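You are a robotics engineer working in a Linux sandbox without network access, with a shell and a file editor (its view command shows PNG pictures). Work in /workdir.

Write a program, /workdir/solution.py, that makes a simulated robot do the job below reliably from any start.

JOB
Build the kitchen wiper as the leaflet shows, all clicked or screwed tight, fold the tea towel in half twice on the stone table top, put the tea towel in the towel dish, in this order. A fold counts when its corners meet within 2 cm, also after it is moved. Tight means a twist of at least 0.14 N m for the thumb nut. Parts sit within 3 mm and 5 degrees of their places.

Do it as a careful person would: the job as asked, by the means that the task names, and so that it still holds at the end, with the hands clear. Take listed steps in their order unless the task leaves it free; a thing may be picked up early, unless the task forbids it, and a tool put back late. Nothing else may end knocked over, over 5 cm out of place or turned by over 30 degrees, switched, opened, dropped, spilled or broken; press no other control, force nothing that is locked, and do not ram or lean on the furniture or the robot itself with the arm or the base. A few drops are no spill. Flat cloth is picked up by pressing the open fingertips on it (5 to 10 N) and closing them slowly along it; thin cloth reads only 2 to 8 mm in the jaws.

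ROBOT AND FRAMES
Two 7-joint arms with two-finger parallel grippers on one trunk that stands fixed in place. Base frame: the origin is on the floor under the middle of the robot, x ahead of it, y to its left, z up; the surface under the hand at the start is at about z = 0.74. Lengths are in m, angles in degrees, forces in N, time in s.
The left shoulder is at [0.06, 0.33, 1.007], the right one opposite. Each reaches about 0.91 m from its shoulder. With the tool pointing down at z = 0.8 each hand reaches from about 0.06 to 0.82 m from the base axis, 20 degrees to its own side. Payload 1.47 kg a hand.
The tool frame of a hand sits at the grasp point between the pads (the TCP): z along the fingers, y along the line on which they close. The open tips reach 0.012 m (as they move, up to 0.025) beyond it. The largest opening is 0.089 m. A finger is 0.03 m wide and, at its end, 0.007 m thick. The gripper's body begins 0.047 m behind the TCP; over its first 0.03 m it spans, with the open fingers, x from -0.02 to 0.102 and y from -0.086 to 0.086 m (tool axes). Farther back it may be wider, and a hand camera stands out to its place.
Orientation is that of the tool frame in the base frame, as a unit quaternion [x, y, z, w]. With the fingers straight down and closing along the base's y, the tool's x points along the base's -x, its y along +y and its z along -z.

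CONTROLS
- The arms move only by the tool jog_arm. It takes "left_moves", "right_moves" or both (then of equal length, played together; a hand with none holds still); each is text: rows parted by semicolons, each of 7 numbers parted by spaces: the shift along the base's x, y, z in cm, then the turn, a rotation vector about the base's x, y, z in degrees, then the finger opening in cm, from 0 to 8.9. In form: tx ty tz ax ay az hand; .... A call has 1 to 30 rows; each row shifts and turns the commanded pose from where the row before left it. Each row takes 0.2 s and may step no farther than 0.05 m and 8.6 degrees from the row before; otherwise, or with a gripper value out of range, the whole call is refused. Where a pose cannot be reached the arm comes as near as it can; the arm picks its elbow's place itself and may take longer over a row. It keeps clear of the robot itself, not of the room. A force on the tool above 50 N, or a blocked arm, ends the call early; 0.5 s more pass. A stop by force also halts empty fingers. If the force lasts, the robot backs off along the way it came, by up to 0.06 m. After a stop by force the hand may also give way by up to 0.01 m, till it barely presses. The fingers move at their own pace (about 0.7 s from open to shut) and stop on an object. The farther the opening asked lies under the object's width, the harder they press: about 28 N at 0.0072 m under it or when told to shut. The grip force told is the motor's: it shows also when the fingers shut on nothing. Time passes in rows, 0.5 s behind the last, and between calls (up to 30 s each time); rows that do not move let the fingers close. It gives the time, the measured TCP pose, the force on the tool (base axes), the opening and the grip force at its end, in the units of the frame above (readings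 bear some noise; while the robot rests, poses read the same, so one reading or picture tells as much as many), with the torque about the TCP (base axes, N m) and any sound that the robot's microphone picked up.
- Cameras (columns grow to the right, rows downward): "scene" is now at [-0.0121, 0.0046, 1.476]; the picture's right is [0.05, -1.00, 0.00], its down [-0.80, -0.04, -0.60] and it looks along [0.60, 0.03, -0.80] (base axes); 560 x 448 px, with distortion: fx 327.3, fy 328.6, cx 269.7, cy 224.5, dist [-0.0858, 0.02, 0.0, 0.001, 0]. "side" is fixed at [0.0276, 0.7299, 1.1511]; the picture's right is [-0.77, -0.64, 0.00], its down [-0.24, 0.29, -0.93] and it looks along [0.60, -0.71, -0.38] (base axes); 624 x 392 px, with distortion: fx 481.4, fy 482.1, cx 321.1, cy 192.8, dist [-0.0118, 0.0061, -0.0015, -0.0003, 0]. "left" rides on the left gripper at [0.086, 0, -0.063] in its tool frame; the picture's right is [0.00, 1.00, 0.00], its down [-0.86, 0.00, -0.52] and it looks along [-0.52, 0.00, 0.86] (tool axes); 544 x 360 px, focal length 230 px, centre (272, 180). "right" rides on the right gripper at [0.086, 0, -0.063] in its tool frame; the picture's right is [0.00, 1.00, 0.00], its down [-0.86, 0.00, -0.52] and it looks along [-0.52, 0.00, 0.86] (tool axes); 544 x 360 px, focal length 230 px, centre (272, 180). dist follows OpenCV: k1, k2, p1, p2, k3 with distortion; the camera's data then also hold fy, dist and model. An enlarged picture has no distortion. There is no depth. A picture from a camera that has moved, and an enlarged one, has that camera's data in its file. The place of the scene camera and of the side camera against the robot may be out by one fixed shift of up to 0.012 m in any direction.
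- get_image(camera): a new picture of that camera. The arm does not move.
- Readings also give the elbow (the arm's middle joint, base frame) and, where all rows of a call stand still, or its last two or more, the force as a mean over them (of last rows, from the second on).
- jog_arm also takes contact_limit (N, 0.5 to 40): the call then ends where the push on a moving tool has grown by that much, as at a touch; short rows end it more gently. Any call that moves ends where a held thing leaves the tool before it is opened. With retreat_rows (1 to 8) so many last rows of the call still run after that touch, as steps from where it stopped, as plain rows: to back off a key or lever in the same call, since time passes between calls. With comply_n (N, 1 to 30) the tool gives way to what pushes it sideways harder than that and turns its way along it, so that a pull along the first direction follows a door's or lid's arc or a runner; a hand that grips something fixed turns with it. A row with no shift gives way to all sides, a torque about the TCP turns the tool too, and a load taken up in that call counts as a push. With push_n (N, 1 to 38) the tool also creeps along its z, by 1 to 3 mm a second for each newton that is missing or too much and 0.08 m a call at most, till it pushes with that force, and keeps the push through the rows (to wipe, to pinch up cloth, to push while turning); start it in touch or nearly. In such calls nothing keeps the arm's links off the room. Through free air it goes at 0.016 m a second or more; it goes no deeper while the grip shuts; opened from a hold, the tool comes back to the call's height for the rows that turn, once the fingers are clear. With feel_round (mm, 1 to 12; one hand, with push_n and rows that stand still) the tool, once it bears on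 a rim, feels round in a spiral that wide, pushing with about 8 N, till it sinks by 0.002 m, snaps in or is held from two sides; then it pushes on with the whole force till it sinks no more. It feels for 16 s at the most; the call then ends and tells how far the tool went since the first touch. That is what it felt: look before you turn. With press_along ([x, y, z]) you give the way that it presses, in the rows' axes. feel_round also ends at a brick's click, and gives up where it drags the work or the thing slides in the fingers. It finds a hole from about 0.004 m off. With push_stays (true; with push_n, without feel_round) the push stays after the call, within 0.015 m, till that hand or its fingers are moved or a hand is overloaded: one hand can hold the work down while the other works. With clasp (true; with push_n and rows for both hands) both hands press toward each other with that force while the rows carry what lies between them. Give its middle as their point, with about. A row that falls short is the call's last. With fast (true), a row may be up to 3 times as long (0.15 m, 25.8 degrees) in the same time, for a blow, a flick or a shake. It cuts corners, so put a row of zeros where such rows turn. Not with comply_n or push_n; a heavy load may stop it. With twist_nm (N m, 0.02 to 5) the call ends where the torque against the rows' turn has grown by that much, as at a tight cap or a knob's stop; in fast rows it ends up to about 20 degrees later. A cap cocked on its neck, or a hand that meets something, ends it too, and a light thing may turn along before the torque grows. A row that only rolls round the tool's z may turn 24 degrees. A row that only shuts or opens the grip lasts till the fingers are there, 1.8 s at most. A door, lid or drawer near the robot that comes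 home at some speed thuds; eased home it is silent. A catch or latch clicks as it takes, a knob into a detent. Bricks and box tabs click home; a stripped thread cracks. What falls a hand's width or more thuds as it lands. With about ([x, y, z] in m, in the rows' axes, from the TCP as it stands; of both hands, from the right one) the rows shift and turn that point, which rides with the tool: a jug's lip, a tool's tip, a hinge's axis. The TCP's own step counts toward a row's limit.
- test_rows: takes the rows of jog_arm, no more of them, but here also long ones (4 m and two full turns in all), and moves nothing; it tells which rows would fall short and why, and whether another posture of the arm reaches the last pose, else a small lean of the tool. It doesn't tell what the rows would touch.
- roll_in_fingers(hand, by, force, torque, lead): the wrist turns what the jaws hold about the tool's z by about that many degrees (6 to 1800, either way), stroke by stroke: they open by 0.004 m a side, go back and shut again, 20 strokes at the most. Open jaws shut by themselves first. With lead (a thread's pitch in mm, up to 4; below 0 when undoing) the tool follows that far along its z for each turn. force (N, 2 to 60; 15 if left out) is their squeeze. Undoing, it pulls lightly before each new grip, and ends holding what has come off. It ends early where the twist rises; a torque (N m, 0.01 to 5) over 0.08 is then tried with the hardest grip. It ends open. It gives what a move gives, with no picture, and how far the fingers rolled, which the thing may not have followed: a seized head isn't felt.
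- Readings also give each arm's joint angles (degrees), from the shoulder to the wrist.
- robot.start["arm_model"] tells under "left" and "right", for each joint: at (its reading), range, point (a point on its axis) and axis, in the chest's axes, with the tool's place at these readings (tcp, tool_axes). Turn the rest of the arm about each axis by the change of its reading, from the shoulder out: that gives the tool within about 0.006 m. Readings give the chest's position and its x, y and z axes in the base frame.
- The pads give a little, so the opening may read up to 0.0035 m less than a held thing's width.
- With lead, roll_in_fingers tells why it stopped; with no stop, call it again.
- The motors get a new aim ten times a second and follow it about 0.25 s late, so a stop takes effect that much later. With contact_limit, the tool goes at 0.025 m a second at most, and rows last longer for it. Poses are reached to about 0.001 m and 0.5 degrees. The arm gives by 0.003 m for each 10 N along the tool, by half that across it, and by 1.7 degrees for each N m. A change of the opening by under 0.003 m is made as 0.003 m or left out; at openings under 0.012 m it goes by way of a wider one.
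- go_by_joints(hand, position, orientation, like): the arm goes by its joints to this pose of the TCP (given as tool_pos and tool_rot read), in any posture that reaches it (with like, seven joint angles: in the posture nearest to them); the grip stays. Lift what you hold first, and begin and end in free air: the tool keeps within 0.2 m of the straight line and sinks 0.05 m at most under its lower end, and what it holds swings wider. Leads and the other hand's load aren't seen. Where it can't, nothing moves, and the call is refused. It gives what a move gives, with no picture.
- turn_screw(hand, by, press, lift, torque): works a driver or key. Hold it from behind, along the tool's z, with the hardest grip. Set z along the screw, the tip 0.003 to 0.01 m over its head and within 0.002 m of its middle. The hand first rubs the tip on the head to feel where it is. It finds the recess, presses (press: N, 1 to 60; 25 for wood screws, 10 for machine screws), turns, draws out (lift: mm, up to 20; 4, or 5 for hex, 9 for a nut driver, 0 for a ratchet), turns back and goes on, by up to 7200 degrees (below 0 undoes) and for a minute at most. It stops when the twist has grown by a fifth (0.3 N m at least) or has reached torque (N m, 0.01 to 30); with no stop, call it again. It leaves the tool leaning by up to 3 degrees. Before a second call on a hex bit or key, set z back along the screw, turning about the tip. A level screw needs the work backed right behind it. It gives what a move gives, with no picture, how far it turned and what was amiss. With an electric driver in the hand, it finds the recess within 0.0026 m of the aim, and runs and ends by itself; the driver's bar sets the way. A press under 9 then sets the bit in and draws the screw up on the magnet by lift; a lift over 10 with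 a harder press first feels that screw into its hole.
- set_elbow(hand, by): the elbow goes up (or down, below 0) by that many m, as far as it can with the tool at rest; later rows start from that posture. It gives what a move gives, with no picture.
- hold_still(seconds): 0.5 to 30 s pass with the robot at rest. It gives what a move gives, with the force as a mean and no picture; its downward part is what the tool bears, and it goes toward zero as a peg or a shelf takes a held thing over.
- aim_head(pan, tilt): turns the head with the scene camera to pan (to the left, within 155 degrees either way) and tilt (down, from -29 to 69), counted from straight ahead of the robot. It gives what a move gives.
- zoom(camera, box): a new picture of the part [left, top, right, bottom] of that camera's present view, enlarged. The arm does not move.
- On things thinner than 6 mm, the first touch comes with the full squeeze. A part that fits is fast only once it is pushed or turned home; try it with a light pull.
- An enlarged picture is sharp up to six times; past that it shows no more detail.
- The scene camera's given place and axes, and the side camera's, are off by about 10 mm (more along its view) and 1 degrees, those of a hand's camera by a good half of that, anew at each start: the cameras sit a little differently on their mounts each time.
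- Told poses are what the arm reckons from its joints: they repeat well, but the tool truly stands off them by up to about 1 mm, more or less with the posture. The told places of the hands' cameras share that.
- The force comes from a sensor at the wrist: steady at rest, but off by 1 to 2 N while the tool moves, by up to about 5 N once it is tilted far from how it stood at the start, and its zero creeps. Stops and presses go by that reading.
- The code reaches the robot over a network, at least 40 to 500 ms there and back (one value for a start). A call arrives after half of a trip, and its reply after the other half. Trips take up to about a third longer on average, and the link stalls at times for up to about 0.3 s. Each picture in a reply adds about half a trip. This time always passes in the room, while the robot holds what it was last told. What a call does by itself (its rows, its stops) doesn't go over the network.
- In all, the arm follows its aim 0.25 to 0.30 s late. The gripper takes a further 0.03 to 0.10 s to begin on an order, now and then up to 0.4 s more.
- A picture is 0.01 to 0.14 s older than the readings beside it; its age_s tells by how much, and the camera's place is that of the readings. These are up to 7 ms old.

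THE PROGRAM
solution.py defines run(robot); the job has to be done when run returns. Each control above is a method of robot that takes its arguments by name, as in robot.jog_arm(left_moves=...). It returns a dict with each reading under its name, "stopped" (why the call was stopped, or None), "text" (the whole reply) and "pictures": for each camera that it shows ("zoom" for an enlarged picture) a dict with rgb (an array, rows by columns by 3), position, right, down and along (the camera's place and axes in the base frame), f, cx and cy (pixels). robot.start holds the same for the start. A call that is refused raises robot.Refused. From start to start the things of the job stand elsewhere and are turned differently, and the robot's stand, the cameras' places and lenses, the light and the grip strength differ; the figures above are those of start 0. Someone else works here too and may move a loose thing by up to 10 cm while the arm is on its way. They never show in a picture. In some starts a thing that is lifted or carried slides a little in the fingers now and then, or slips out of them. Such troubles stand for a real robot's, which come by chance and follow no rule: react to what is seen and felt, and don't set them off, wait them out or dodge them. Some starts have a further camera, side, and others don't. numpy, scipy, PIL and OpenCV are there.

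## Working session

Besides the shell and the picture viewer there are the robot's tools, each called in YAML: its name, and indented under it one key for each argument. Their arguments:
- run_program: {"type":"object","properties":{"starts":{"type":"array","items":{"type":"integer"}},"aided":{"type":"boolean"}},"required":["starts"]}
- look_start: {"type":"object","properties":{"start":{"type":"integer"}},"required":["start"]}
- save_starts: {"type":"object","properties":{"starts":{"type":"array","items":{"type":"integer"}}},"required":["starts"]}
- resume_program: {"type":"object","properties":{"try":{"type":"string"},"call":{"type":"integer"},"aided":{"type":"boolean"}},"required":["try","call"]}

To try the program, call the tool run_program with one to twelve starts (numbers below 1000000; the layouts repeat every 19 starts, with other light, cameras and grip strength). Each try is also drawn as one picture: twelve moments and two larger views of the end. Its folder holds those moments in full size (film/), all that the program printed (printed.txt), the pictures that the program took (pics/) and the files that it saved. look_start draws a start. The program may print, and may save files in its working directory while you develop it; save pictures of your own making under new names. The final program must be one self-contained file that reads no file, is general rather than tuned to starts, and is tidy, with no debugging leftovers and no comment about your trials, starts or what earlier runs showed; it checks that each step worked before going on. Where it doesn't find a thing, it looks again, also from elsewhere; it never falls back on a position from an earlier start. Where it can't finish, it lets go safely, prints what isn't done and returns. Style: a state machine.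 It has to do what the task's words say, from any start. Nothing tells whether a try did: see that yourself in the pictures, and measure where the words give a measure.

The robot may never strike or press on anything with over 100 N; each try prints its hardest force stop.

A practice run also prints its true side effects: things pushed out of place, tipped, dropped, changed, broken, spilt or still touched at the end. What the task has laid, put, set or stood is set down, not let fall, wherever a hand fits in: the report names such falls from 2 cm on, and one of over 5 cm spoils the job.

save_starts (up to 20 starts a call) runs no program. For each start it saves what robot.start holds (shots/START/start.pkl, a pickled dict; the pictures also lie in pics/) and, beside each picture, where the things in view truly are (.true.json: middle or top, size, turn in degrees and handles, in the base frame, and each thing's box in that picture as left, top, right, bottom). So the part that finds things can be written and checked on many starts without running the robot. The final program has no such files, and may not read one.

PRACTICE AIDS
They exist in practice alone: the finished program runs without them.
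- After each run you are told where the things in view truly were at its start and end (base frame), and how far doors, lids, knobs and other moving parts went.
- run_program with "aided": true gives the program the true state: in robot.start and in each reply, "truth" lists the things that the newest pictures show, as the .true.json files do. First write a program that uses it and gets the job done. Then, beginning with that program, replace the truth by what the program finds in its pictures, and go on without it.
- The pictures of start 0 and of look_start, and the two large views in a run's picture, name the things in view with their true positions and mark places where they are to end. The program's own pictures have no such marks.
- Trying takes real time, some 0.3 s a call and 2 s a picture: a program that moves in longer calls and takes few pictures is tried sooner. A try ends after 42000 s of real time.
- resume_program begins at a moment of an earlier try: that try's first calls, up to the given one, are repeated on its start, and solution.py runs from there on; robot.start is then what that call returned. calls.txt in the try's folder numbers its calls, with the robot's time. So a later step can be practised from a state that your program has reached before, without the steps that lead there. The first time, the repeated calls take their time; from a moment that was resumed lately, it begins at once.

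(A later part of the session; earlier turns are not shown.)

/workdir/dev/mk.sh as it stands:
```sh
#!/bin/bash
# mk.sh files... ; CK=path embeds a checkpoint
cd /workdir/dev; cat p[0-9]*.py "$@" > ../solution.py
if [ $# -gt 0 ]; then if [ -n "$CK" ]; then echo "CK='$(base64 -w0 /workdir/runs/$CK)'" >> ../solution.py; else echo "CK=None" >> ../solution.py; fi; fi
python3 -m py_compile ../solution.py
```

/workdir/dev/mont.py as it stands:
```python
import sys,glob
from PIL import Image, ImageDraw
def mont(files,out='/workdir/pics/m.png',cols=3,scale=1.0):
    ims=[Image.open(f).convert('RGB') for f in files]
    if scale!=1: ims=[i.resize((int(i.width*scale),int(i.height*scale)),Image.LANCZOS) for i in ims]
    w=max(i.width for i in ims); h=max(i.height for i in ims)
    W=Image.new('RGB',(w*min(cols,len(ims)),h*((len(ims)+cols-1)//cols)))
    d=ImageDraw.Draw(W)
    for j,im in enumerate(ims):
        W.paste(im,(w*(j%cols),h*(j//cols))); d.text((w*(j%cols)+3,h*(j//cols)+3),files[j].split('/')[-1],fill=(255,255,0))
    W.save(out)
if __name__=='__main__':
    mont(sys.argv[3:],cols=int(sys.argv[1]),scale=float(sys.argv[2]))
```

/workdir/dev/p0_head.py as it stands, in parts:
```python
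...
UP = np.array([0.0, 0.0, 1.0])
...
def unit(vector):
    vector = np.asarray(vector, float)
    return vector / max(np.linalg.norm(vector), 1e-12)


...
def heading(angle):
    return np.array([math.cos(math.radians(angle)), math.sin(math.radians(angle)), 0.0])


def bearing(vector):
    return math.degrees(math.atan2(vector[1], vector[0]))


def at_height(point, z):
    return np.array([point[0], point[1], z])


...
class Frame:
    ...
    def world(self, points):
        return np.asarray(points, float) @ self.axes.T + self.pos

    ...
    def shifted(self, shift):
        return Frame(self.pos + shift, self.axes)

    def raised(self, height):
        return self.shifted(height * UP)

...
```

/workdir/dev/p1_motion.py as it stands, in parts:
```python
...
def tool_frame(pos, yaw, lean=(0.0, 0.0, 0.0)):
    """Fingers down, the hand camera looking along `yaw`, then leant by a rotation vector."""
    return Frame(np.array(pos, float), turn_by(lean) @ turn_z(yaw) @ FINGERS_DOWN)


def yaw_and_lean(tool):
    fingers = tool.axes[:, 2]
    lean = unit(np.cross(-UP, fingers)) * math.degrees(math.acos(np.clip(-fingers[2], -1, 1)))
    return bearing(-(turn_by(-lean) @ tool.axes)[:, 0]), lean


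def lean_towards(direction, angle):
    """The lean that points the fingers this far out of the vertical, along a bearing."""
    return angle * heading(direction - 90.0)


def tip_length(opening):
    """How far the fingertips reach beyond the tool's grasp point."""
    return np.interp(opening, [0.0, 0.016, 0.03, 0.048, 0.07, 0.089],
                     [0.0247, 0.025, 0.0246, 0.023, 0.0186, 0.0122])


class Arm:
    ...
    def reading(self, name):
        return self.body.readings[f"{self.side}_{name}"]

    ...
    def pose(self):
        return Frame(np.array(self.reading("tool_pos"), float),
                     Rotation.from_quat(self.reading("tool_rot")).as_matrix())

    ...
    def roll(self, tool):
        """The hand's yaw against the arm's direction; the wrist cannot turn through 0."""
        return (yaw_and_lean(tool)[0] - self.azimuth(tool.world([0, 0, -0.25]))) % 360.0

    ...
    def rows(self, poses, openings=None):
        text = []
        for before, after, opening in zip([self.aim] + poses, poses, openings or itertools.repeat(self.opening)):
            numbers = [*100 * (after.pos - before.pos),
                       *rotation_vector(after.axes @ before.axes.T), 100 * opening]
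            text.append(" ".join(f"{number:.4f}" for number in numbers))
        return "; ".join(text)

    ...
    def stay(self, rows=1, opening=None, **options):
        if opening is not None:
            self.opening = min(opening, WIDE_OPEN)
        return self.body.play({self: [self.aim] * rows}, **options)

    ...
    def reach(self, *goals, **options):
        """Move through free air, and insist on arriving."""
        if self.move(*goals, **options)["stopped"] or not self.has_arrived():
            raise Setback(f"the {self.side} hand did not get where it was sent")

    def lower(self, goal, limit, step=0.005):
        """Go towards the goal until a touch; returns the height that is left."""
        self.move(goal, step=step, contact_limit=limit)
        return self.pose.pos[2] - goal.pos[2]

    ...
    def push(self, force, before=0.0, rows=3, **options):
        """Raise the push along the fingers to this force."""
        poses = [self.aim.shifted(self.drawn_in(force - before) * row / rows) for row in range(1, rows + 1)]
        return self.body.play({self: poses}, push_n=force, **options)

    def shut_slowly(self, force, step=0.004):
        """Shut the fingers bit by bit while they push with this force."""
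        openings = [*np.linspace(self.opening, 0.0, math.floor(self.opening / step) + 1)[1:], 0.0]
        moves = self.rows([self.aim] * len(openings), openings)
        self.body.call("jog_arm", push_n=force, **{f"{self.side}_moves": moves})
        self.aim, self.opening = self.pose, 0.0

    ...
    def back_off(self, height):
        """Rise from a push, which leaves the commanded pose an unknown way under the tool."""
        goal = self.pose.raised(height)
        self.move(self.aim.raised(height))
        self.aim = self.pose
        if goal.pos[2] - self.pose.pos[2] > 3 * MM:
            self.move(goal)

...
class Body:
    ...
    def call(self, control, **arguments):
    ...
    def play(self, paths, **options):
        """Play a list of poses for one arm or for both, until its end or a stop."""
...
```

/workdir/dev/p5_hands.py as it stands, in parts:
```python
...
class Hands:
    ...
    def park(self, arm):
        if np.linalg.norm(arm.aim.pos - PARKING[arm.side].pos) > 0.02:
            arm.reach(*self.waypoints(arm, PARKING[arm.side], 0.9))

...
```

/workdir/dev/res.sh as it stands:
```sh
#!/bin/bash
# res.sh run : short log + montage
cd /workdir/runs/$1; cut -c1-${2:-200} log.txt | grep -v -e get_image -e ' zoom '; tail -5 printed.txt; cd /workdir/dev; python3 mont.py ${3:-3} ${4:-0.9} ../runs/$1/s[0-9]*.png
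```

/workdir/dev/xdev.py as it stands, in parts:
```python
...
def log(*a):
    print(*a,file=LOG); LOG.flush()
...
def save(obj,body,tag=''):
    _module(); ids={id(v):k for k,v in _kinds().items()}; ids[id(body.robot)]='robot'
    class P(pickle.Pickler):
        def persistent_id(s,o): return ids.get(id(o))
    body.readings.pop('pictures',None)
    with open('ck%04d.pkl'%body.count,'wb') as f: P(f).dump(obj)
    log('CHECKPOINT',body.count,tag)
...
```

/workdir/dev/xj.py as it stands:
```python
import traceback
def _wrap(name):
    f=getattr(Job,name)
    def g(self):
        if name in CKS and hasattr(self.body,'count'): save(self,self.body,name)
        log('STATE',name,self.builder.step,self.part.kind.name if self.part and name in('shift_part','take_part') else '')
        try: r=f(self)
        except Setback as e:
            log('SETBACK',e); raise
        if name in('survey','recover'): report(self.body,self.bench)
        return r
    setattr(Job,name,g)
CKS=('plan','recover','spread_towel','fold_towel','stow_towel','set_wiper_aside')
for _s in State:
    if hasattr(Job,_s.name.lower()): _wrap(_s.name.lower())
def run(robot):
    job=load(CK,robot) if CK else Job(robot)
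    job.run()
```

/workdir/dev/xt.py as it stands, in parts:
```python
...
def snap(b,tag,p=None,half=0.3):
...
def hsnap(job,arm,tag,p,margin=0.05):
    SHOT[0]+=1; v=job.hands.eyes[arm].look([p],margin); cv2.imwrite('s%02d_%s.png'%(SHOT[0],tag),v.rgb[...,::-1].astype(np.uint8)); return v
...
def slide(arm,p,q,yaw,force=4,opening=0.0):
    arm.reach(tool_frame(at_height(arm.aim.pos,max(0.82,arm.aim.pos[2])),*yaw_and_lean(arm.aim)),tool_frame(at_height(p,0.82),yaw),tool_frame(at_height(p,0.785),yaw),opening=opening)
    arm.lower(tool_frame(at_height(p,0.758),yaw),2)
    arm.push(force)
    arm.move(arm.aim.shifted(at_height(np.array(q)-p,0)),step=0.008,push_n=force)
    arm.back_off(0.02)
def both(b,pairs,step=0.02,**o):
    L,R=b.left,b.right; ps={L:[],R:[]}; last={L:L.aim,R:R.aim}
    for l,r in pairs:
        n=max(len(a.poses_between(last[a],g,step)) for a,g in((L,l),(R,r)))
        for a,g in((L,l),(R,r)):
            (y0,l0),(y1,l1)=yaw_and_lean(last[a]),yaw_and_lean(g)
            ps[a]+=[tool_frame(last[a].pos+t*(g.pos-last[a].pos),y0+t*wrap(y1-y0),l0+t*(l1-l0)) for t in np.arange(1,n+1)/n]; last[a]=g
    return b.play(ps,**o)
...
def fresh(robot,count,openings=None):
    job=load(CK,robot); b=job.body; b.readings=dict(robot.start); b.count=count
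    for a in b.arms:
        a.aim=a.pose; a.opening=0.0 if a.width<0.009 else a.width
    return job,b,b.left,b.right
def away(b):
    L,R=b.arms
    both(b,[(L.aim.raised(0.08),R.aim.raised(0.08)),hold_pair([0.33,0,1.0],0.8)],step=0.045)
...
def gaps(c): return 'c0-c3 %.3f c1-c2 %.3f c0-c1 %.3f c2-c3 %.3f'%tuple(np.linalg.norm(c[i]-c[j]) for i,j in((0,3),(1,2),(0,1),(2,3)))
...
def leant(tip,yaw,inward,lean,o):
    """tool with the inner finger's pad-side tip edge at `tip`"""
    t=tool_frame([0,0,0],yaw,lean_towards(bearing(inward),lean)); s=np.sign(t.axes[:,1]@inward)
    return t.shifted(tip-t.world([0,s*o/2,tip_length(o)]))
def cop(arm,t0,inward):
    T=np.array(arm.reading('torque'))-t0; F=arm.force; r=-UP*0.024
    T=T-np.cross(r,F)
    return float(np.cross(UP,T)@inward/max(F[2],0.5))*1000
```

```bash
cd /workdir/dev && ./res.sh $(ls ../runs | tail -1) 230 3 0.8 | grep -e RESULT -e Error
```

```text
RESULT 1 1.26 0.7658 12.0 23.3
RESULT 1.5 1.6 0.7657 12.1 24.4
RESULT 2 1.95 0.7655 11.0 22.7
RESULT 2.5 2.06 0.7655 11.5 15.4
RESULT 3 2.75 0.7656 12.8 1.4
RESULT 3.5 3.21 0.7656 13.1 -7.9
RESULT 4 3.67 0.7658 13.1 -21.1
RESULT 4.5 4.36 0.7664 10.7 -22.4
RESULT 4 4.24 0.7663 12.5 -24.0
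RESULT 3.5 3.44 0.766 11.2 -23.4
RESULT 3 3.21 0.7656 13.0 -16.5
RESULT 2.5 2.64 0.7656 13.1 -5.6
RESULT 0.036 2.8 2.98 0.7661 12.7 -4.7 0.0359
RESULT 0.032 3.2 2.98 0.7661 12.1 0.4 0.0327
RESULT 0.028 3.7 3.78 0.7665 12.0 3.1 0.0259
RESULT 0.024 4.4 4.36 0.7667 11.2 -0.9 0.0235
RESULT 0.02 5.2 5.62 0.7665 10.8 0.9 0.0205
RESULT 0.016 6.1 5.84 0.7667 11.1 9.8 0.0143
RESULT 0.012 7.4 7.0 0.767 11.0 -7.4 0.0132
RESULT 0.008 8.5 8.49 0.7669 12.2 -4.1 0.0116
RESULT 0.004 8.5 8.83 0.7664 11.5 7.5 0.0035
RESULT 0.0 8.4 8.6 0.7661 13.2 8.5 0.0035
RESULT 0.0035 0.0035 [[0.499, 0.114, 0.741], [0.48, -0.104, 0.813], [0.498, -0.104, 0.805], [0.501, 0.099, 0.743]]
```

View /workdir/pics/m.png

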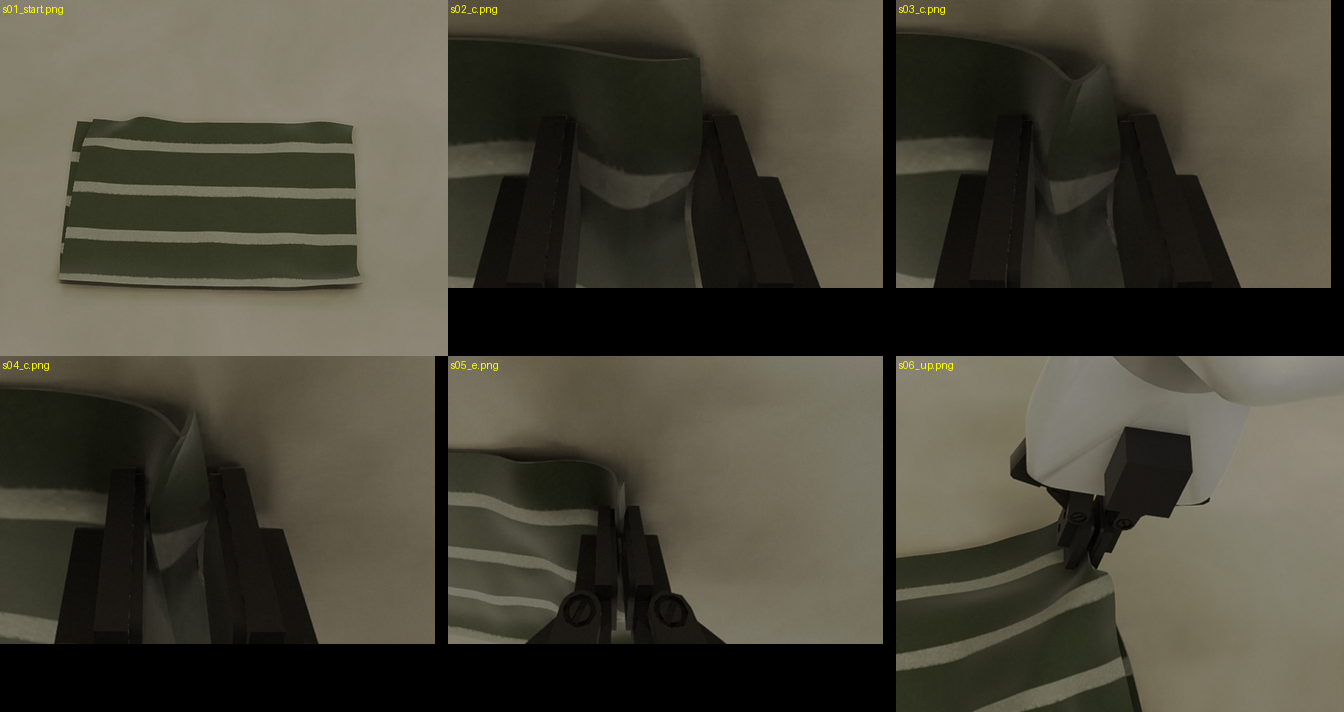

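```bash
cd /workdir/dev && cat >> xt.py <<'EOF'
def bpinch(b,arm,tip,inward,o,layers,force=12,anchor=1.0,yaw=None):
    """tip: where the inner finger's pad stands."""
    if yaw is None:
        yaw=min((bearing(inward)+k for k in(90,-90)),key=lambda y:abs(arm.roll(tool_frame(tip,y))-180))
    tip=at_height(tip,0.742); d=1.1*layers; ang=lambda d,o:min(8.5,math.degrees(math.asin(d/(o*1000+7.5))))
    g=leant(tip,yaw,inward,ang(d,o),o)
    arm.reach(tool_frame(at_height(arm.aim.pos,max(0.84,arm.aim.pos[2])),*yaw_and_lean(arm.aim)),g.raised(0.07),g.raised(0.012),opening=o); arm.stay(2); t0=np.array(arm.reading('torque'))
    arm.lower(g.raised(-0.005),3); arm.push(force); bias=0
    def at(ln,oo):
        s=np.sign(arm.aim.axes[:,1]@inward); tp=arm.aim.world([0,s*arm.opening/2,tip_length(arm.opening)])
        return leant(at_height(tip,tp[2])-inward*(1-anchor)*(o-oo)/2,yaw,inward,ln,oo)
    for k in range(5):
        b.play({arm:[at(ang(d,o)+bias,o)]*3},push_n=force); e=cop(arm,t0,inward)/(o*500+3.5)
        log('RESULT bal',round(bias,2),round(e,2),arm.pose.pos[2])
        if abs(e)<0.45: break
        bias+=0.7*np.clip(e,-1,1)
    ops=[*np.linspace(o,0.0,math.floor(o/0.004)+1)[1:],0.0]
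    poses=[at(ang(d,k)+bias,k) for k in ops]
    b.call('jog_arm',push_n=force,**{arm.side+'_moves':arm.rows(poses,ops)}); arm.aim,arm.opening=arm.pose,0.0
    arm.back_off(0.008); log('RESULT width',arm.width)
    return yaw
def tipped(tip,yaw,d,lean):
    t=tool_frame([0,0,0],yaw,lean_towards(bearing(d),lean)); return t.shifted(tip-t.world([0,0,0.0247]))
EOF
cat > xe.py <<'EOF'
def run(robot):
    job,b,L,R=fresh(robot,548)
    c=snap(b,'start',(0.45,0,0.74),0.2)
    across=unit(at_height(c[0]-c[1]+c[3]-c[2],0)); along=np.array([across[1],-across[0],0])
    d=across; p0=at_height(c[2]-0.08*along+0.004*across,0.742); W=0.248
    yaw=bpinch(b,R,p0+0.028*d,d,0.04,2)
    r=W/2-0.028; mid=p0+W/2*d
    arc=lambda a:tipped(mid-r*math.cos(math.radians(a))*d+(0.008+0.85*r*math.sin(math.radians(a)))*UP,yaw,d,8-50*a/180)
    R.reach(*[arc(a) for a in(30,60,90)],step=0.012); snap(b,'top',(0.42,0,0.78),0.16)
    R.reach(*[arc(a) for a in(120,150,178)],step=0.012); snap(b,'down',(0.42,0.05,0.76),0.16); hsnap(job,R,'down',R.pose.pos-0.03*UP,0.1); save(job,b,'down')
    R.stay(2,opening=0.012); hsnap(job,R,'open',R.pose.pos-0.03*UP,0.1)
    R.reach(R.aim.shifted(0.05*d),step=0.008)
    R.reach(R.aim.raised(0.05)); R.reach(tool_frame(R.aim.pos+0.03*UP,yaw)); hsnap(job,R,'after',mid+0.06*d,0.12)
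    away(b); c=snap(b,'fold2',(0.42,0.05,0.74),0.16); log('RESULT',gaps(c),c.tolist()); save(job,b,'fold2')
EOF
CK=026_start6/ck0470.pkl ./mk.sh xdev.py xj.py xt.py xe.py
```

```text
(no output)
```

resume_program:
  try: "033_start6"
  call: 548
  aided: true

```text
start 6: the program crashed; ended at 895 s after 20 calls; force stops 0; side effects: green towel is still touched; picture: runs/038_start6/film.png
truly, at the start (base frame, m): wiper head middle [0.381, 0.098, 0.757], turned 94.0 degrees; rubber strip middle [0.311, 0.15, 0.746], turned -90.0 degrees; clamp bar middle [0.536, 0.048, 0.744], turned 89.0 degrees; wiper handle middle [0.462, 0.379, 0.754], turned -92.0 degrees; black button middle [0.578, 0.269, 0.745], turned -177.0 degrees; black button middle [0.315, 0.471, 0.745], turned 37.0 degrees; black button middle [0.312, 0.308, 0.745], turned 93.0 degrees; black button middle [0.659, 0.348, 0.745], turned -73.0 degrees; thumb nut middle [0.661, 0.491, 0.746], turned 47.0 degrees; thumb nut middle [0.298, 0.386, 0.746], turned -62.0 degrees; grip pad middle [0.251, 0.221, 0.745], turned -22.0 degrees; grip pad middle [0.521, 0.232, 0.745], turned 87.0 degrees; hanging eyelet middle [0.622, 0.299, 0.749], turned 33.0 degrees; tea towel middle [0.495, -0.135, 0.755], its own corners [[0.447, -0.034, 0.741], [0.415, -0.105, 0.741], [0.559, -0.286, 0.741], [0.616, -0.106, 0.741]], 41% lying open; stone table top top [0.59, 0.0, 0.74], turned -90.0 degrees; towel dish top [0.483, -0.445, 0.744], turned -84.0 degrees
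truly, at the end (base frame, m): wiper head middle [0.377, 0.402, 0.757], turned 179.0 degrees; rubber strip middle [0.377, 0.398, 0.753], turned -1.0 degrees; clamp bar middle [0.377, 0.402, 0.755], turned 179.0 degrees; wiper handle middle [0.378, 0.495, 0.755], turned 0.0 degrees; black button middle [0.445, 0.4, 0.765], turned -128.0 degrees; black button middle [0.485, 0.399, 0.765], turned 45.0 degrees; black button middle [0.309, 0.403, 0.765], turned 159.0 degrees; black button middle [0.269, 0.404, 0.765], turned -45.0 degrees; thumb nut middle [0.401, 0.401, 0.77], turned 77.0 degrees; thumb nut middle [0.353, 0.402, 0.77], turned -17.0 degrees; grip pad middle [0.379, 0.539, 0.769], turned 68.0 degrees; grip pad middle [0.378, 0.503, 0.769], turned 156.0 degrees; hanging eyelet middle [0.379, 0.587, 0.756], turned 102.0 degrees; tea towel middle [0.412, 0.053, 0.748], its own corners [[0.493, 0.116, 0.741], [0.405, 0.007, 0.761], [0.496, 0.097, 0.776], [0.495, 0.105, 0.744]], 25% lying open; stone table top top [0.59, 0.0, 0.74], turned -90.0 degrees; towel dish top [0.483, -0.445, 0.744], turned -84.0 degrees
Traceback (most recent call last):
  File "solution.py", line 2146, in run
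    R.reach(R.aim.shifted(0.05*d),step=0.008)
    ~~~~~~~^^^^^^^^^^^^^^^^^^^^^^^^^^^^^^^^^^
  File "solution.py", line 233, in reach
    raise Setback(f"the {self.side} hand did not get where it was sent")
<run_path>.Setback: the right hand did not get where it was sent
```

```bash
cd /workdir/dev && ./res.sh $(ls ../runs | tail -1) 230 4 0.7 | grep -e RESULT -e Error -e CHECK -e Setb
```

```text
RESULT bal 0 -0.23 0.7654
RESULT width 0.0027
CHECKPOINT 565 down
    raise Setback(f"the {self.side} hand did not get where it was sent")
<run_path>.Setback: the right hand did not get where it was sent
```

View /workdir/pics/m.png

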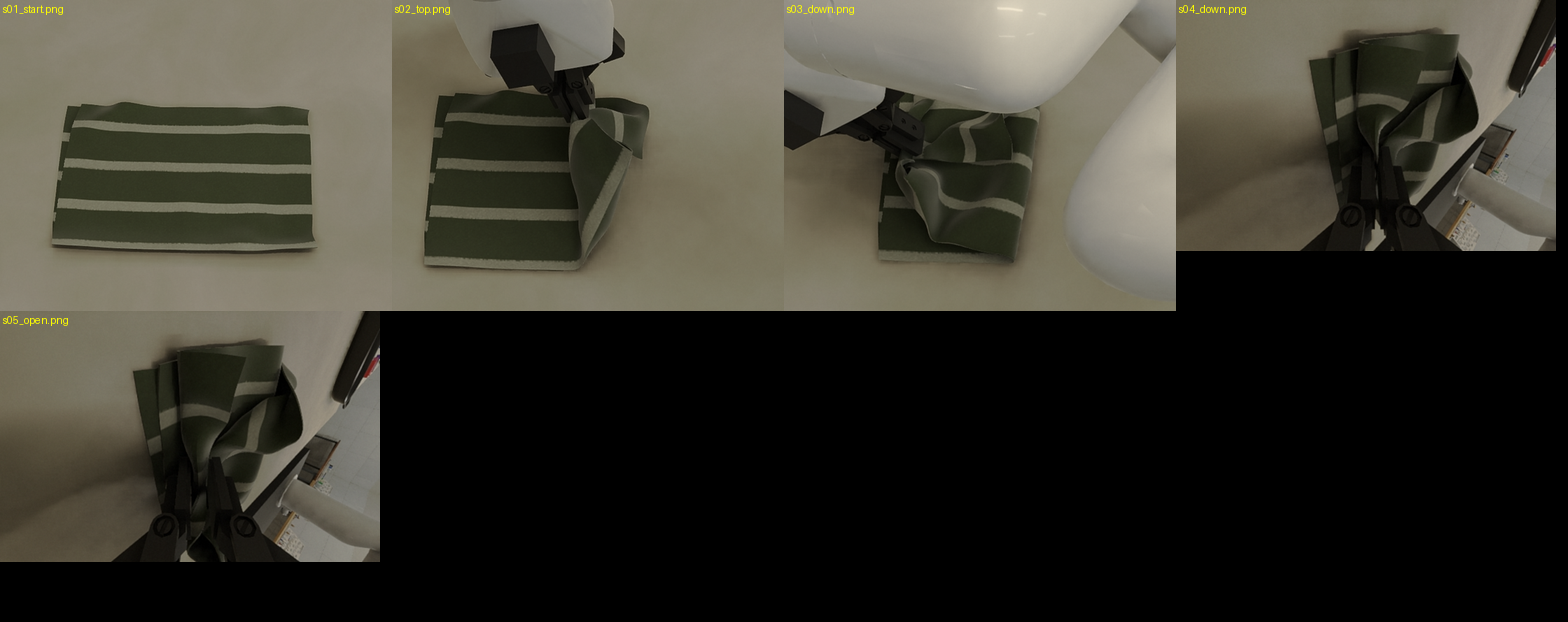

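```bash
cd /workdir/dev && cat >> xt.py <<'EOF'
def heel(tip,yaw,pitch,roll=0.0,o=0.0):
    """fingers lean `pitch` along yaw; the tips' rear (camera side) edge is at tip"""
    t=tool_frame([0,0,0],yaw,lean_towards(yaw,pitch)+lean_towards(yaw+90,roll))
    return t.shifted(tip-t.world([0.015,0,tip_length(o)]))
def hpinch(b,arm,tip,yaw,o,pitch=12,force=10,close=True):
    tip=at_height(tip,0.741); g=heel(tip,yaw,pitch,0,o); side=heading(yaw+90)
    arm.reach(tool_frame(at_height(arm.aim.pos,max(0.83,arm.aim.pos[2])),*yaw_and_lean(arm.aim)),g.raised(0.06),g.raised(0.012),opening=o); arm.stay(2); t0=np.array(arm.reading('torque'))
    arm.lower(g.raised(-0.005),3); arm.push(force); bias=0
    for k in range(5):
        z=arm.aim.world([0.015,0,tip_length(o)])[2]
        b.play({arm:[heel(at_height(tip,z),yaw,pitch,bias,o)]*3},push_n=force); e=cop(arm,t0,side)/(o*500+3.5)
        log('RESULT bal',round(bias,2),round(e,2),arm.pose.world([0.015,0,tip_length(o)]))
        if abs(e)<0.45: break
        bias+=0.7*np.clip(e,-1,1)
    if close:
        arm.shut_slowly(force); arm.back_off(0.006); log('RESULT width',arm.width)
def carry2(b,L,R,shifts,step=0.012):
    l,r=L.aim,R.aim
    return both(b,[(l.shifted(s),r.shifted(s)) for s in np.array(shifts,float)],step)
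EOF
cat > xe.py <<'EOF'
def run(robot):
    job,b,L,R=fresh(robot,548)
    c=snap(b,'start',(0.42,0,0.74),0.16)
    across=unit(at_height(c[0]-c[1]+c[3]-c[2],0)); along=np.array([across[1],-across[0],0]); yaw=bearing(along)
    far=c.mean(axis=0); near=far-0.172*along
    slide(R,far-0.02*along,far-0.04*along,yaw+90,force=3); hsnap(job,R,'slid',far,0.08)
    hpinch(b,R,far-0.008*along,yaw+180,0.044); hsnap(job,R,'pinchR',R.pose.pos-0.03*UP,0.08)
    hpinch(b,L,near+0.004*along,yaw,0.044); hsnap(job,L,'pinchL',L.pose.pos-0.03*UP,0.08)
    carry2(b,L,R,[[0,0,0.15]]); c=snap(b,'up',(0.42,0,0.82),0.16); hsnap(job,L,'upL',L.pose.pos-0.08*UP,0.1); save(job,b,'up')
    carry2(b,L,R,[[0,0,-0.01],[0,-0.13,-0.135],[0,-0.17,-0.15]])
    L.opening=R.opening=0.03; b.play({L:[L.aim]*2,R:[R.aim]*2}); carry2(b,L,R,[[0,0,0.08]])
    job.hands.park(L); job.hands.park(R)
    c=snap(b,'fold2',(0.42,-0.1,0.74),0.16); log('RESULT',gaps(c),c.tolist()); save(job,b,'fold2')
EOF
CK=026_start6/ck0470.pkl ./mk.sh xdev.py xj.py xt.py xe.py
```

```text
(no output)
```

resume_program:
  try: "033_start6"
  call: 548
  aided: true

```text
start 6: the program ran to its end; ended at 940 s after 39 calls; force stops 0; side effects: none; picture: runs/039_start6/film.png
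truly, at the start (base frame, m): wiper head middle [0.381, 0.098, 0.757], turned 94.0 degrees; rubber strip middle [0.311, 0.15, 0.746], turned -90.0 degrees; clamp bar middle [0.536, 0.048, 0.744], turned 89.0 degrees; wiper handle middle [0.462, 0.379, 0.754], turned -92.0 degrees; black button middle [0.578, 0.269, 0.745], turned -177.0 degrees; black button middle [0.315, 0.471, 0.745], turned 37.0 degrees; black button middle [0.312, 0.308, 0.745], turned 93.0 degrees; black button middle [0.659, 0.348, 0.745], turned -73.0 degrees; thumb nut middle [0.661, 0.491, 0.746], turned 47.0 degrees; thumb nut middle [0.298, 0.386, 0.746], turned -62.0 degrees; grip pad middle [0.251, 0.221, 0.745], turned -22.0 degrees; grip pad middle [0.521, 0.232, 0.745], turned 87.0 degrees; hanging eyelet middle [0.622, 0.299, 0.749], turned 33.0 degrees; tea towel middle [0.495, -0.135, 0.755], its own corners [[0.447, -0.034, 0.741], [0.415, -0.105, 0.741], [0.559, -0.286, 0.741], [0.616, -0.106, 0.741]], 41% lying open; stone table top top [0.59, 0.0, 0.74], turned -90.0 degrees; towel dish top [0.483, -0.445, 0.744], turned -84.0 degrees
truly, at the end (base frame, m): wiper head middle [0.377, 0.402, 0.757], turned 179.0 degrees; rubber strip middle [0.377, 0.398, 0.753], turned -1.0 degrees; clamp bar middle [0.377, 0.402, 0.755], turned 179.0 degrees; wiper handle middle [0.378, 0.495, 0.755], turned 0.0 degrees; black button middle [0.445, 0.4, 0.765], turned -128.0 degrees; black button middle [0.485, 0.399, 0.765], turned 45.0 degrees; black button middle [0.309, 0.403, 0.765], turned 159.0 degrees; black button middle [0.269, 0.404, 0.765], turned -45.0 degrees; thumb nut middle [0.401, 0.401, 0.77], turned 77.0 degrees; thumb nut middle [0.353, 0.402, 0.77], turned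 -17.0 degrees; grip pad middle [0.379, 0.539, 0.769], turned 68.0 degrees; grip pad middle [0.378, 0.503, 0.769], turned 156.0 degrees; hanging eyelet middle [0.379, 0.587, 0.756], turned 102.0 degrees; tea towel middle [0.363, -0.117, 0.748], its own corners [[0.3, 0.02, 0.741], [0.373, -0.125, 0.741], [0.478, -0.089, 0.741], [0.479, -0.076, 0.743]], 38% lying open; stone table top top [0.59, 0.0, 0.74], turned -90.0 degrees; towel dish top [0.483, -0.445, 0.744], turned -84.0 degrees
```

```bash
cd /workdir/dev && ./res.sh $(ls ../runs | tail -1) 230 4 0.7 | grep -e RESULT -e Error -e CHECK -e Setb -e blocked -e reach
```

```text
RESULT bal 0 0.54 [ 0.4865 -0.0087  0.7412]
RESULT bal 0.38 0.42 [ 0.4864 -0.0091  0.7411]
RESULT width 0.0024
RESULT bal 0 0.39 [ 0.3269 -0.0073  0.7419]
RESULT width 0.0019
CHECKPOINT 580 up
RESULT c0-c3 0.203 c1-c2 0.111 c0-c1 0.162 c2-c3 0.013 [[0.3, 0.02, 0.741], [0.373, -0.125, 0.741], [0.478, -0.089, 0.741], [0.479, -0.076, 0.743]]
CHECKPOINT 587 fold2
```

View /workdir/pics/m.png

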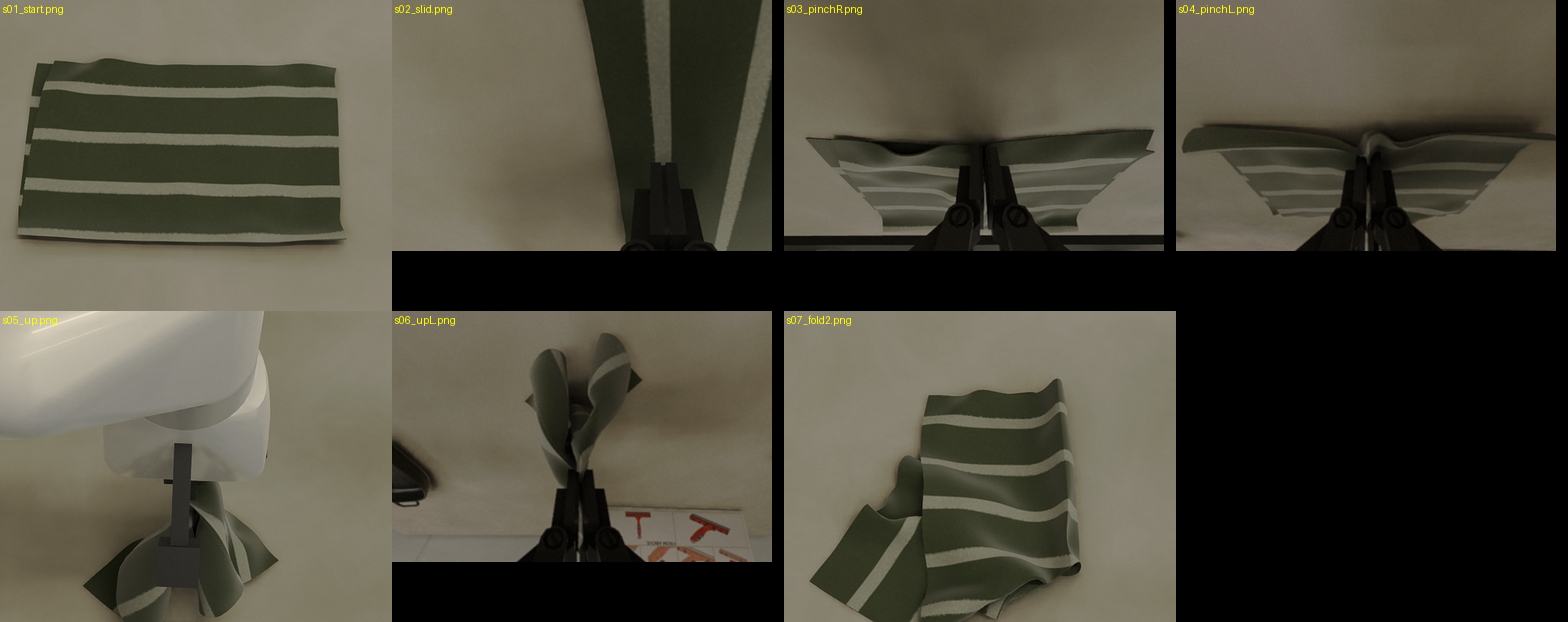

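```bash
cd /workdir; ls dev; wc -l dev/p*.py
```

```text
g1.pkl
g2.pkl
geo.pkl
geo1.py
geo2.py
geo3.py
geo4.py
kin.py
lg.sh
lib.py
mk.sh
mont.py
p0_head.py
p1_motion.py
p2_vision.py
p3_parts.py
p4_bench.py
p5_hands.py
p6_wiper.py
p8_survey.py
p9_job.py
res.sh
sub.py
t_a.py
t_b.py
t_c.py
t_d.py
t_det.py
t_e.py
t_env.py
t_f.py
t_g.py
t_h.py
t_h2.py
t_i.py
t_j.py
t_site.py
t_tw0.py
x1.py
x2.py
x3.py
x4.py
x5.py
x6.py
x7.py
x8.py
x_base.py
xdev.py
xe.py
xh.py
xj.py
xt.py
  100 dev/p0_head.py
  219 dev/p1_motion.py
  248 dev/p2_vision.py
  394 dev/p3_parts.py
  198 dev/p4_bench.py
  234 dev/p5_hands.py
  331 dev/p6_wiper.py
   86 dev/p8_survey.py
  148 dev/p9_job.py
 1958 total
```

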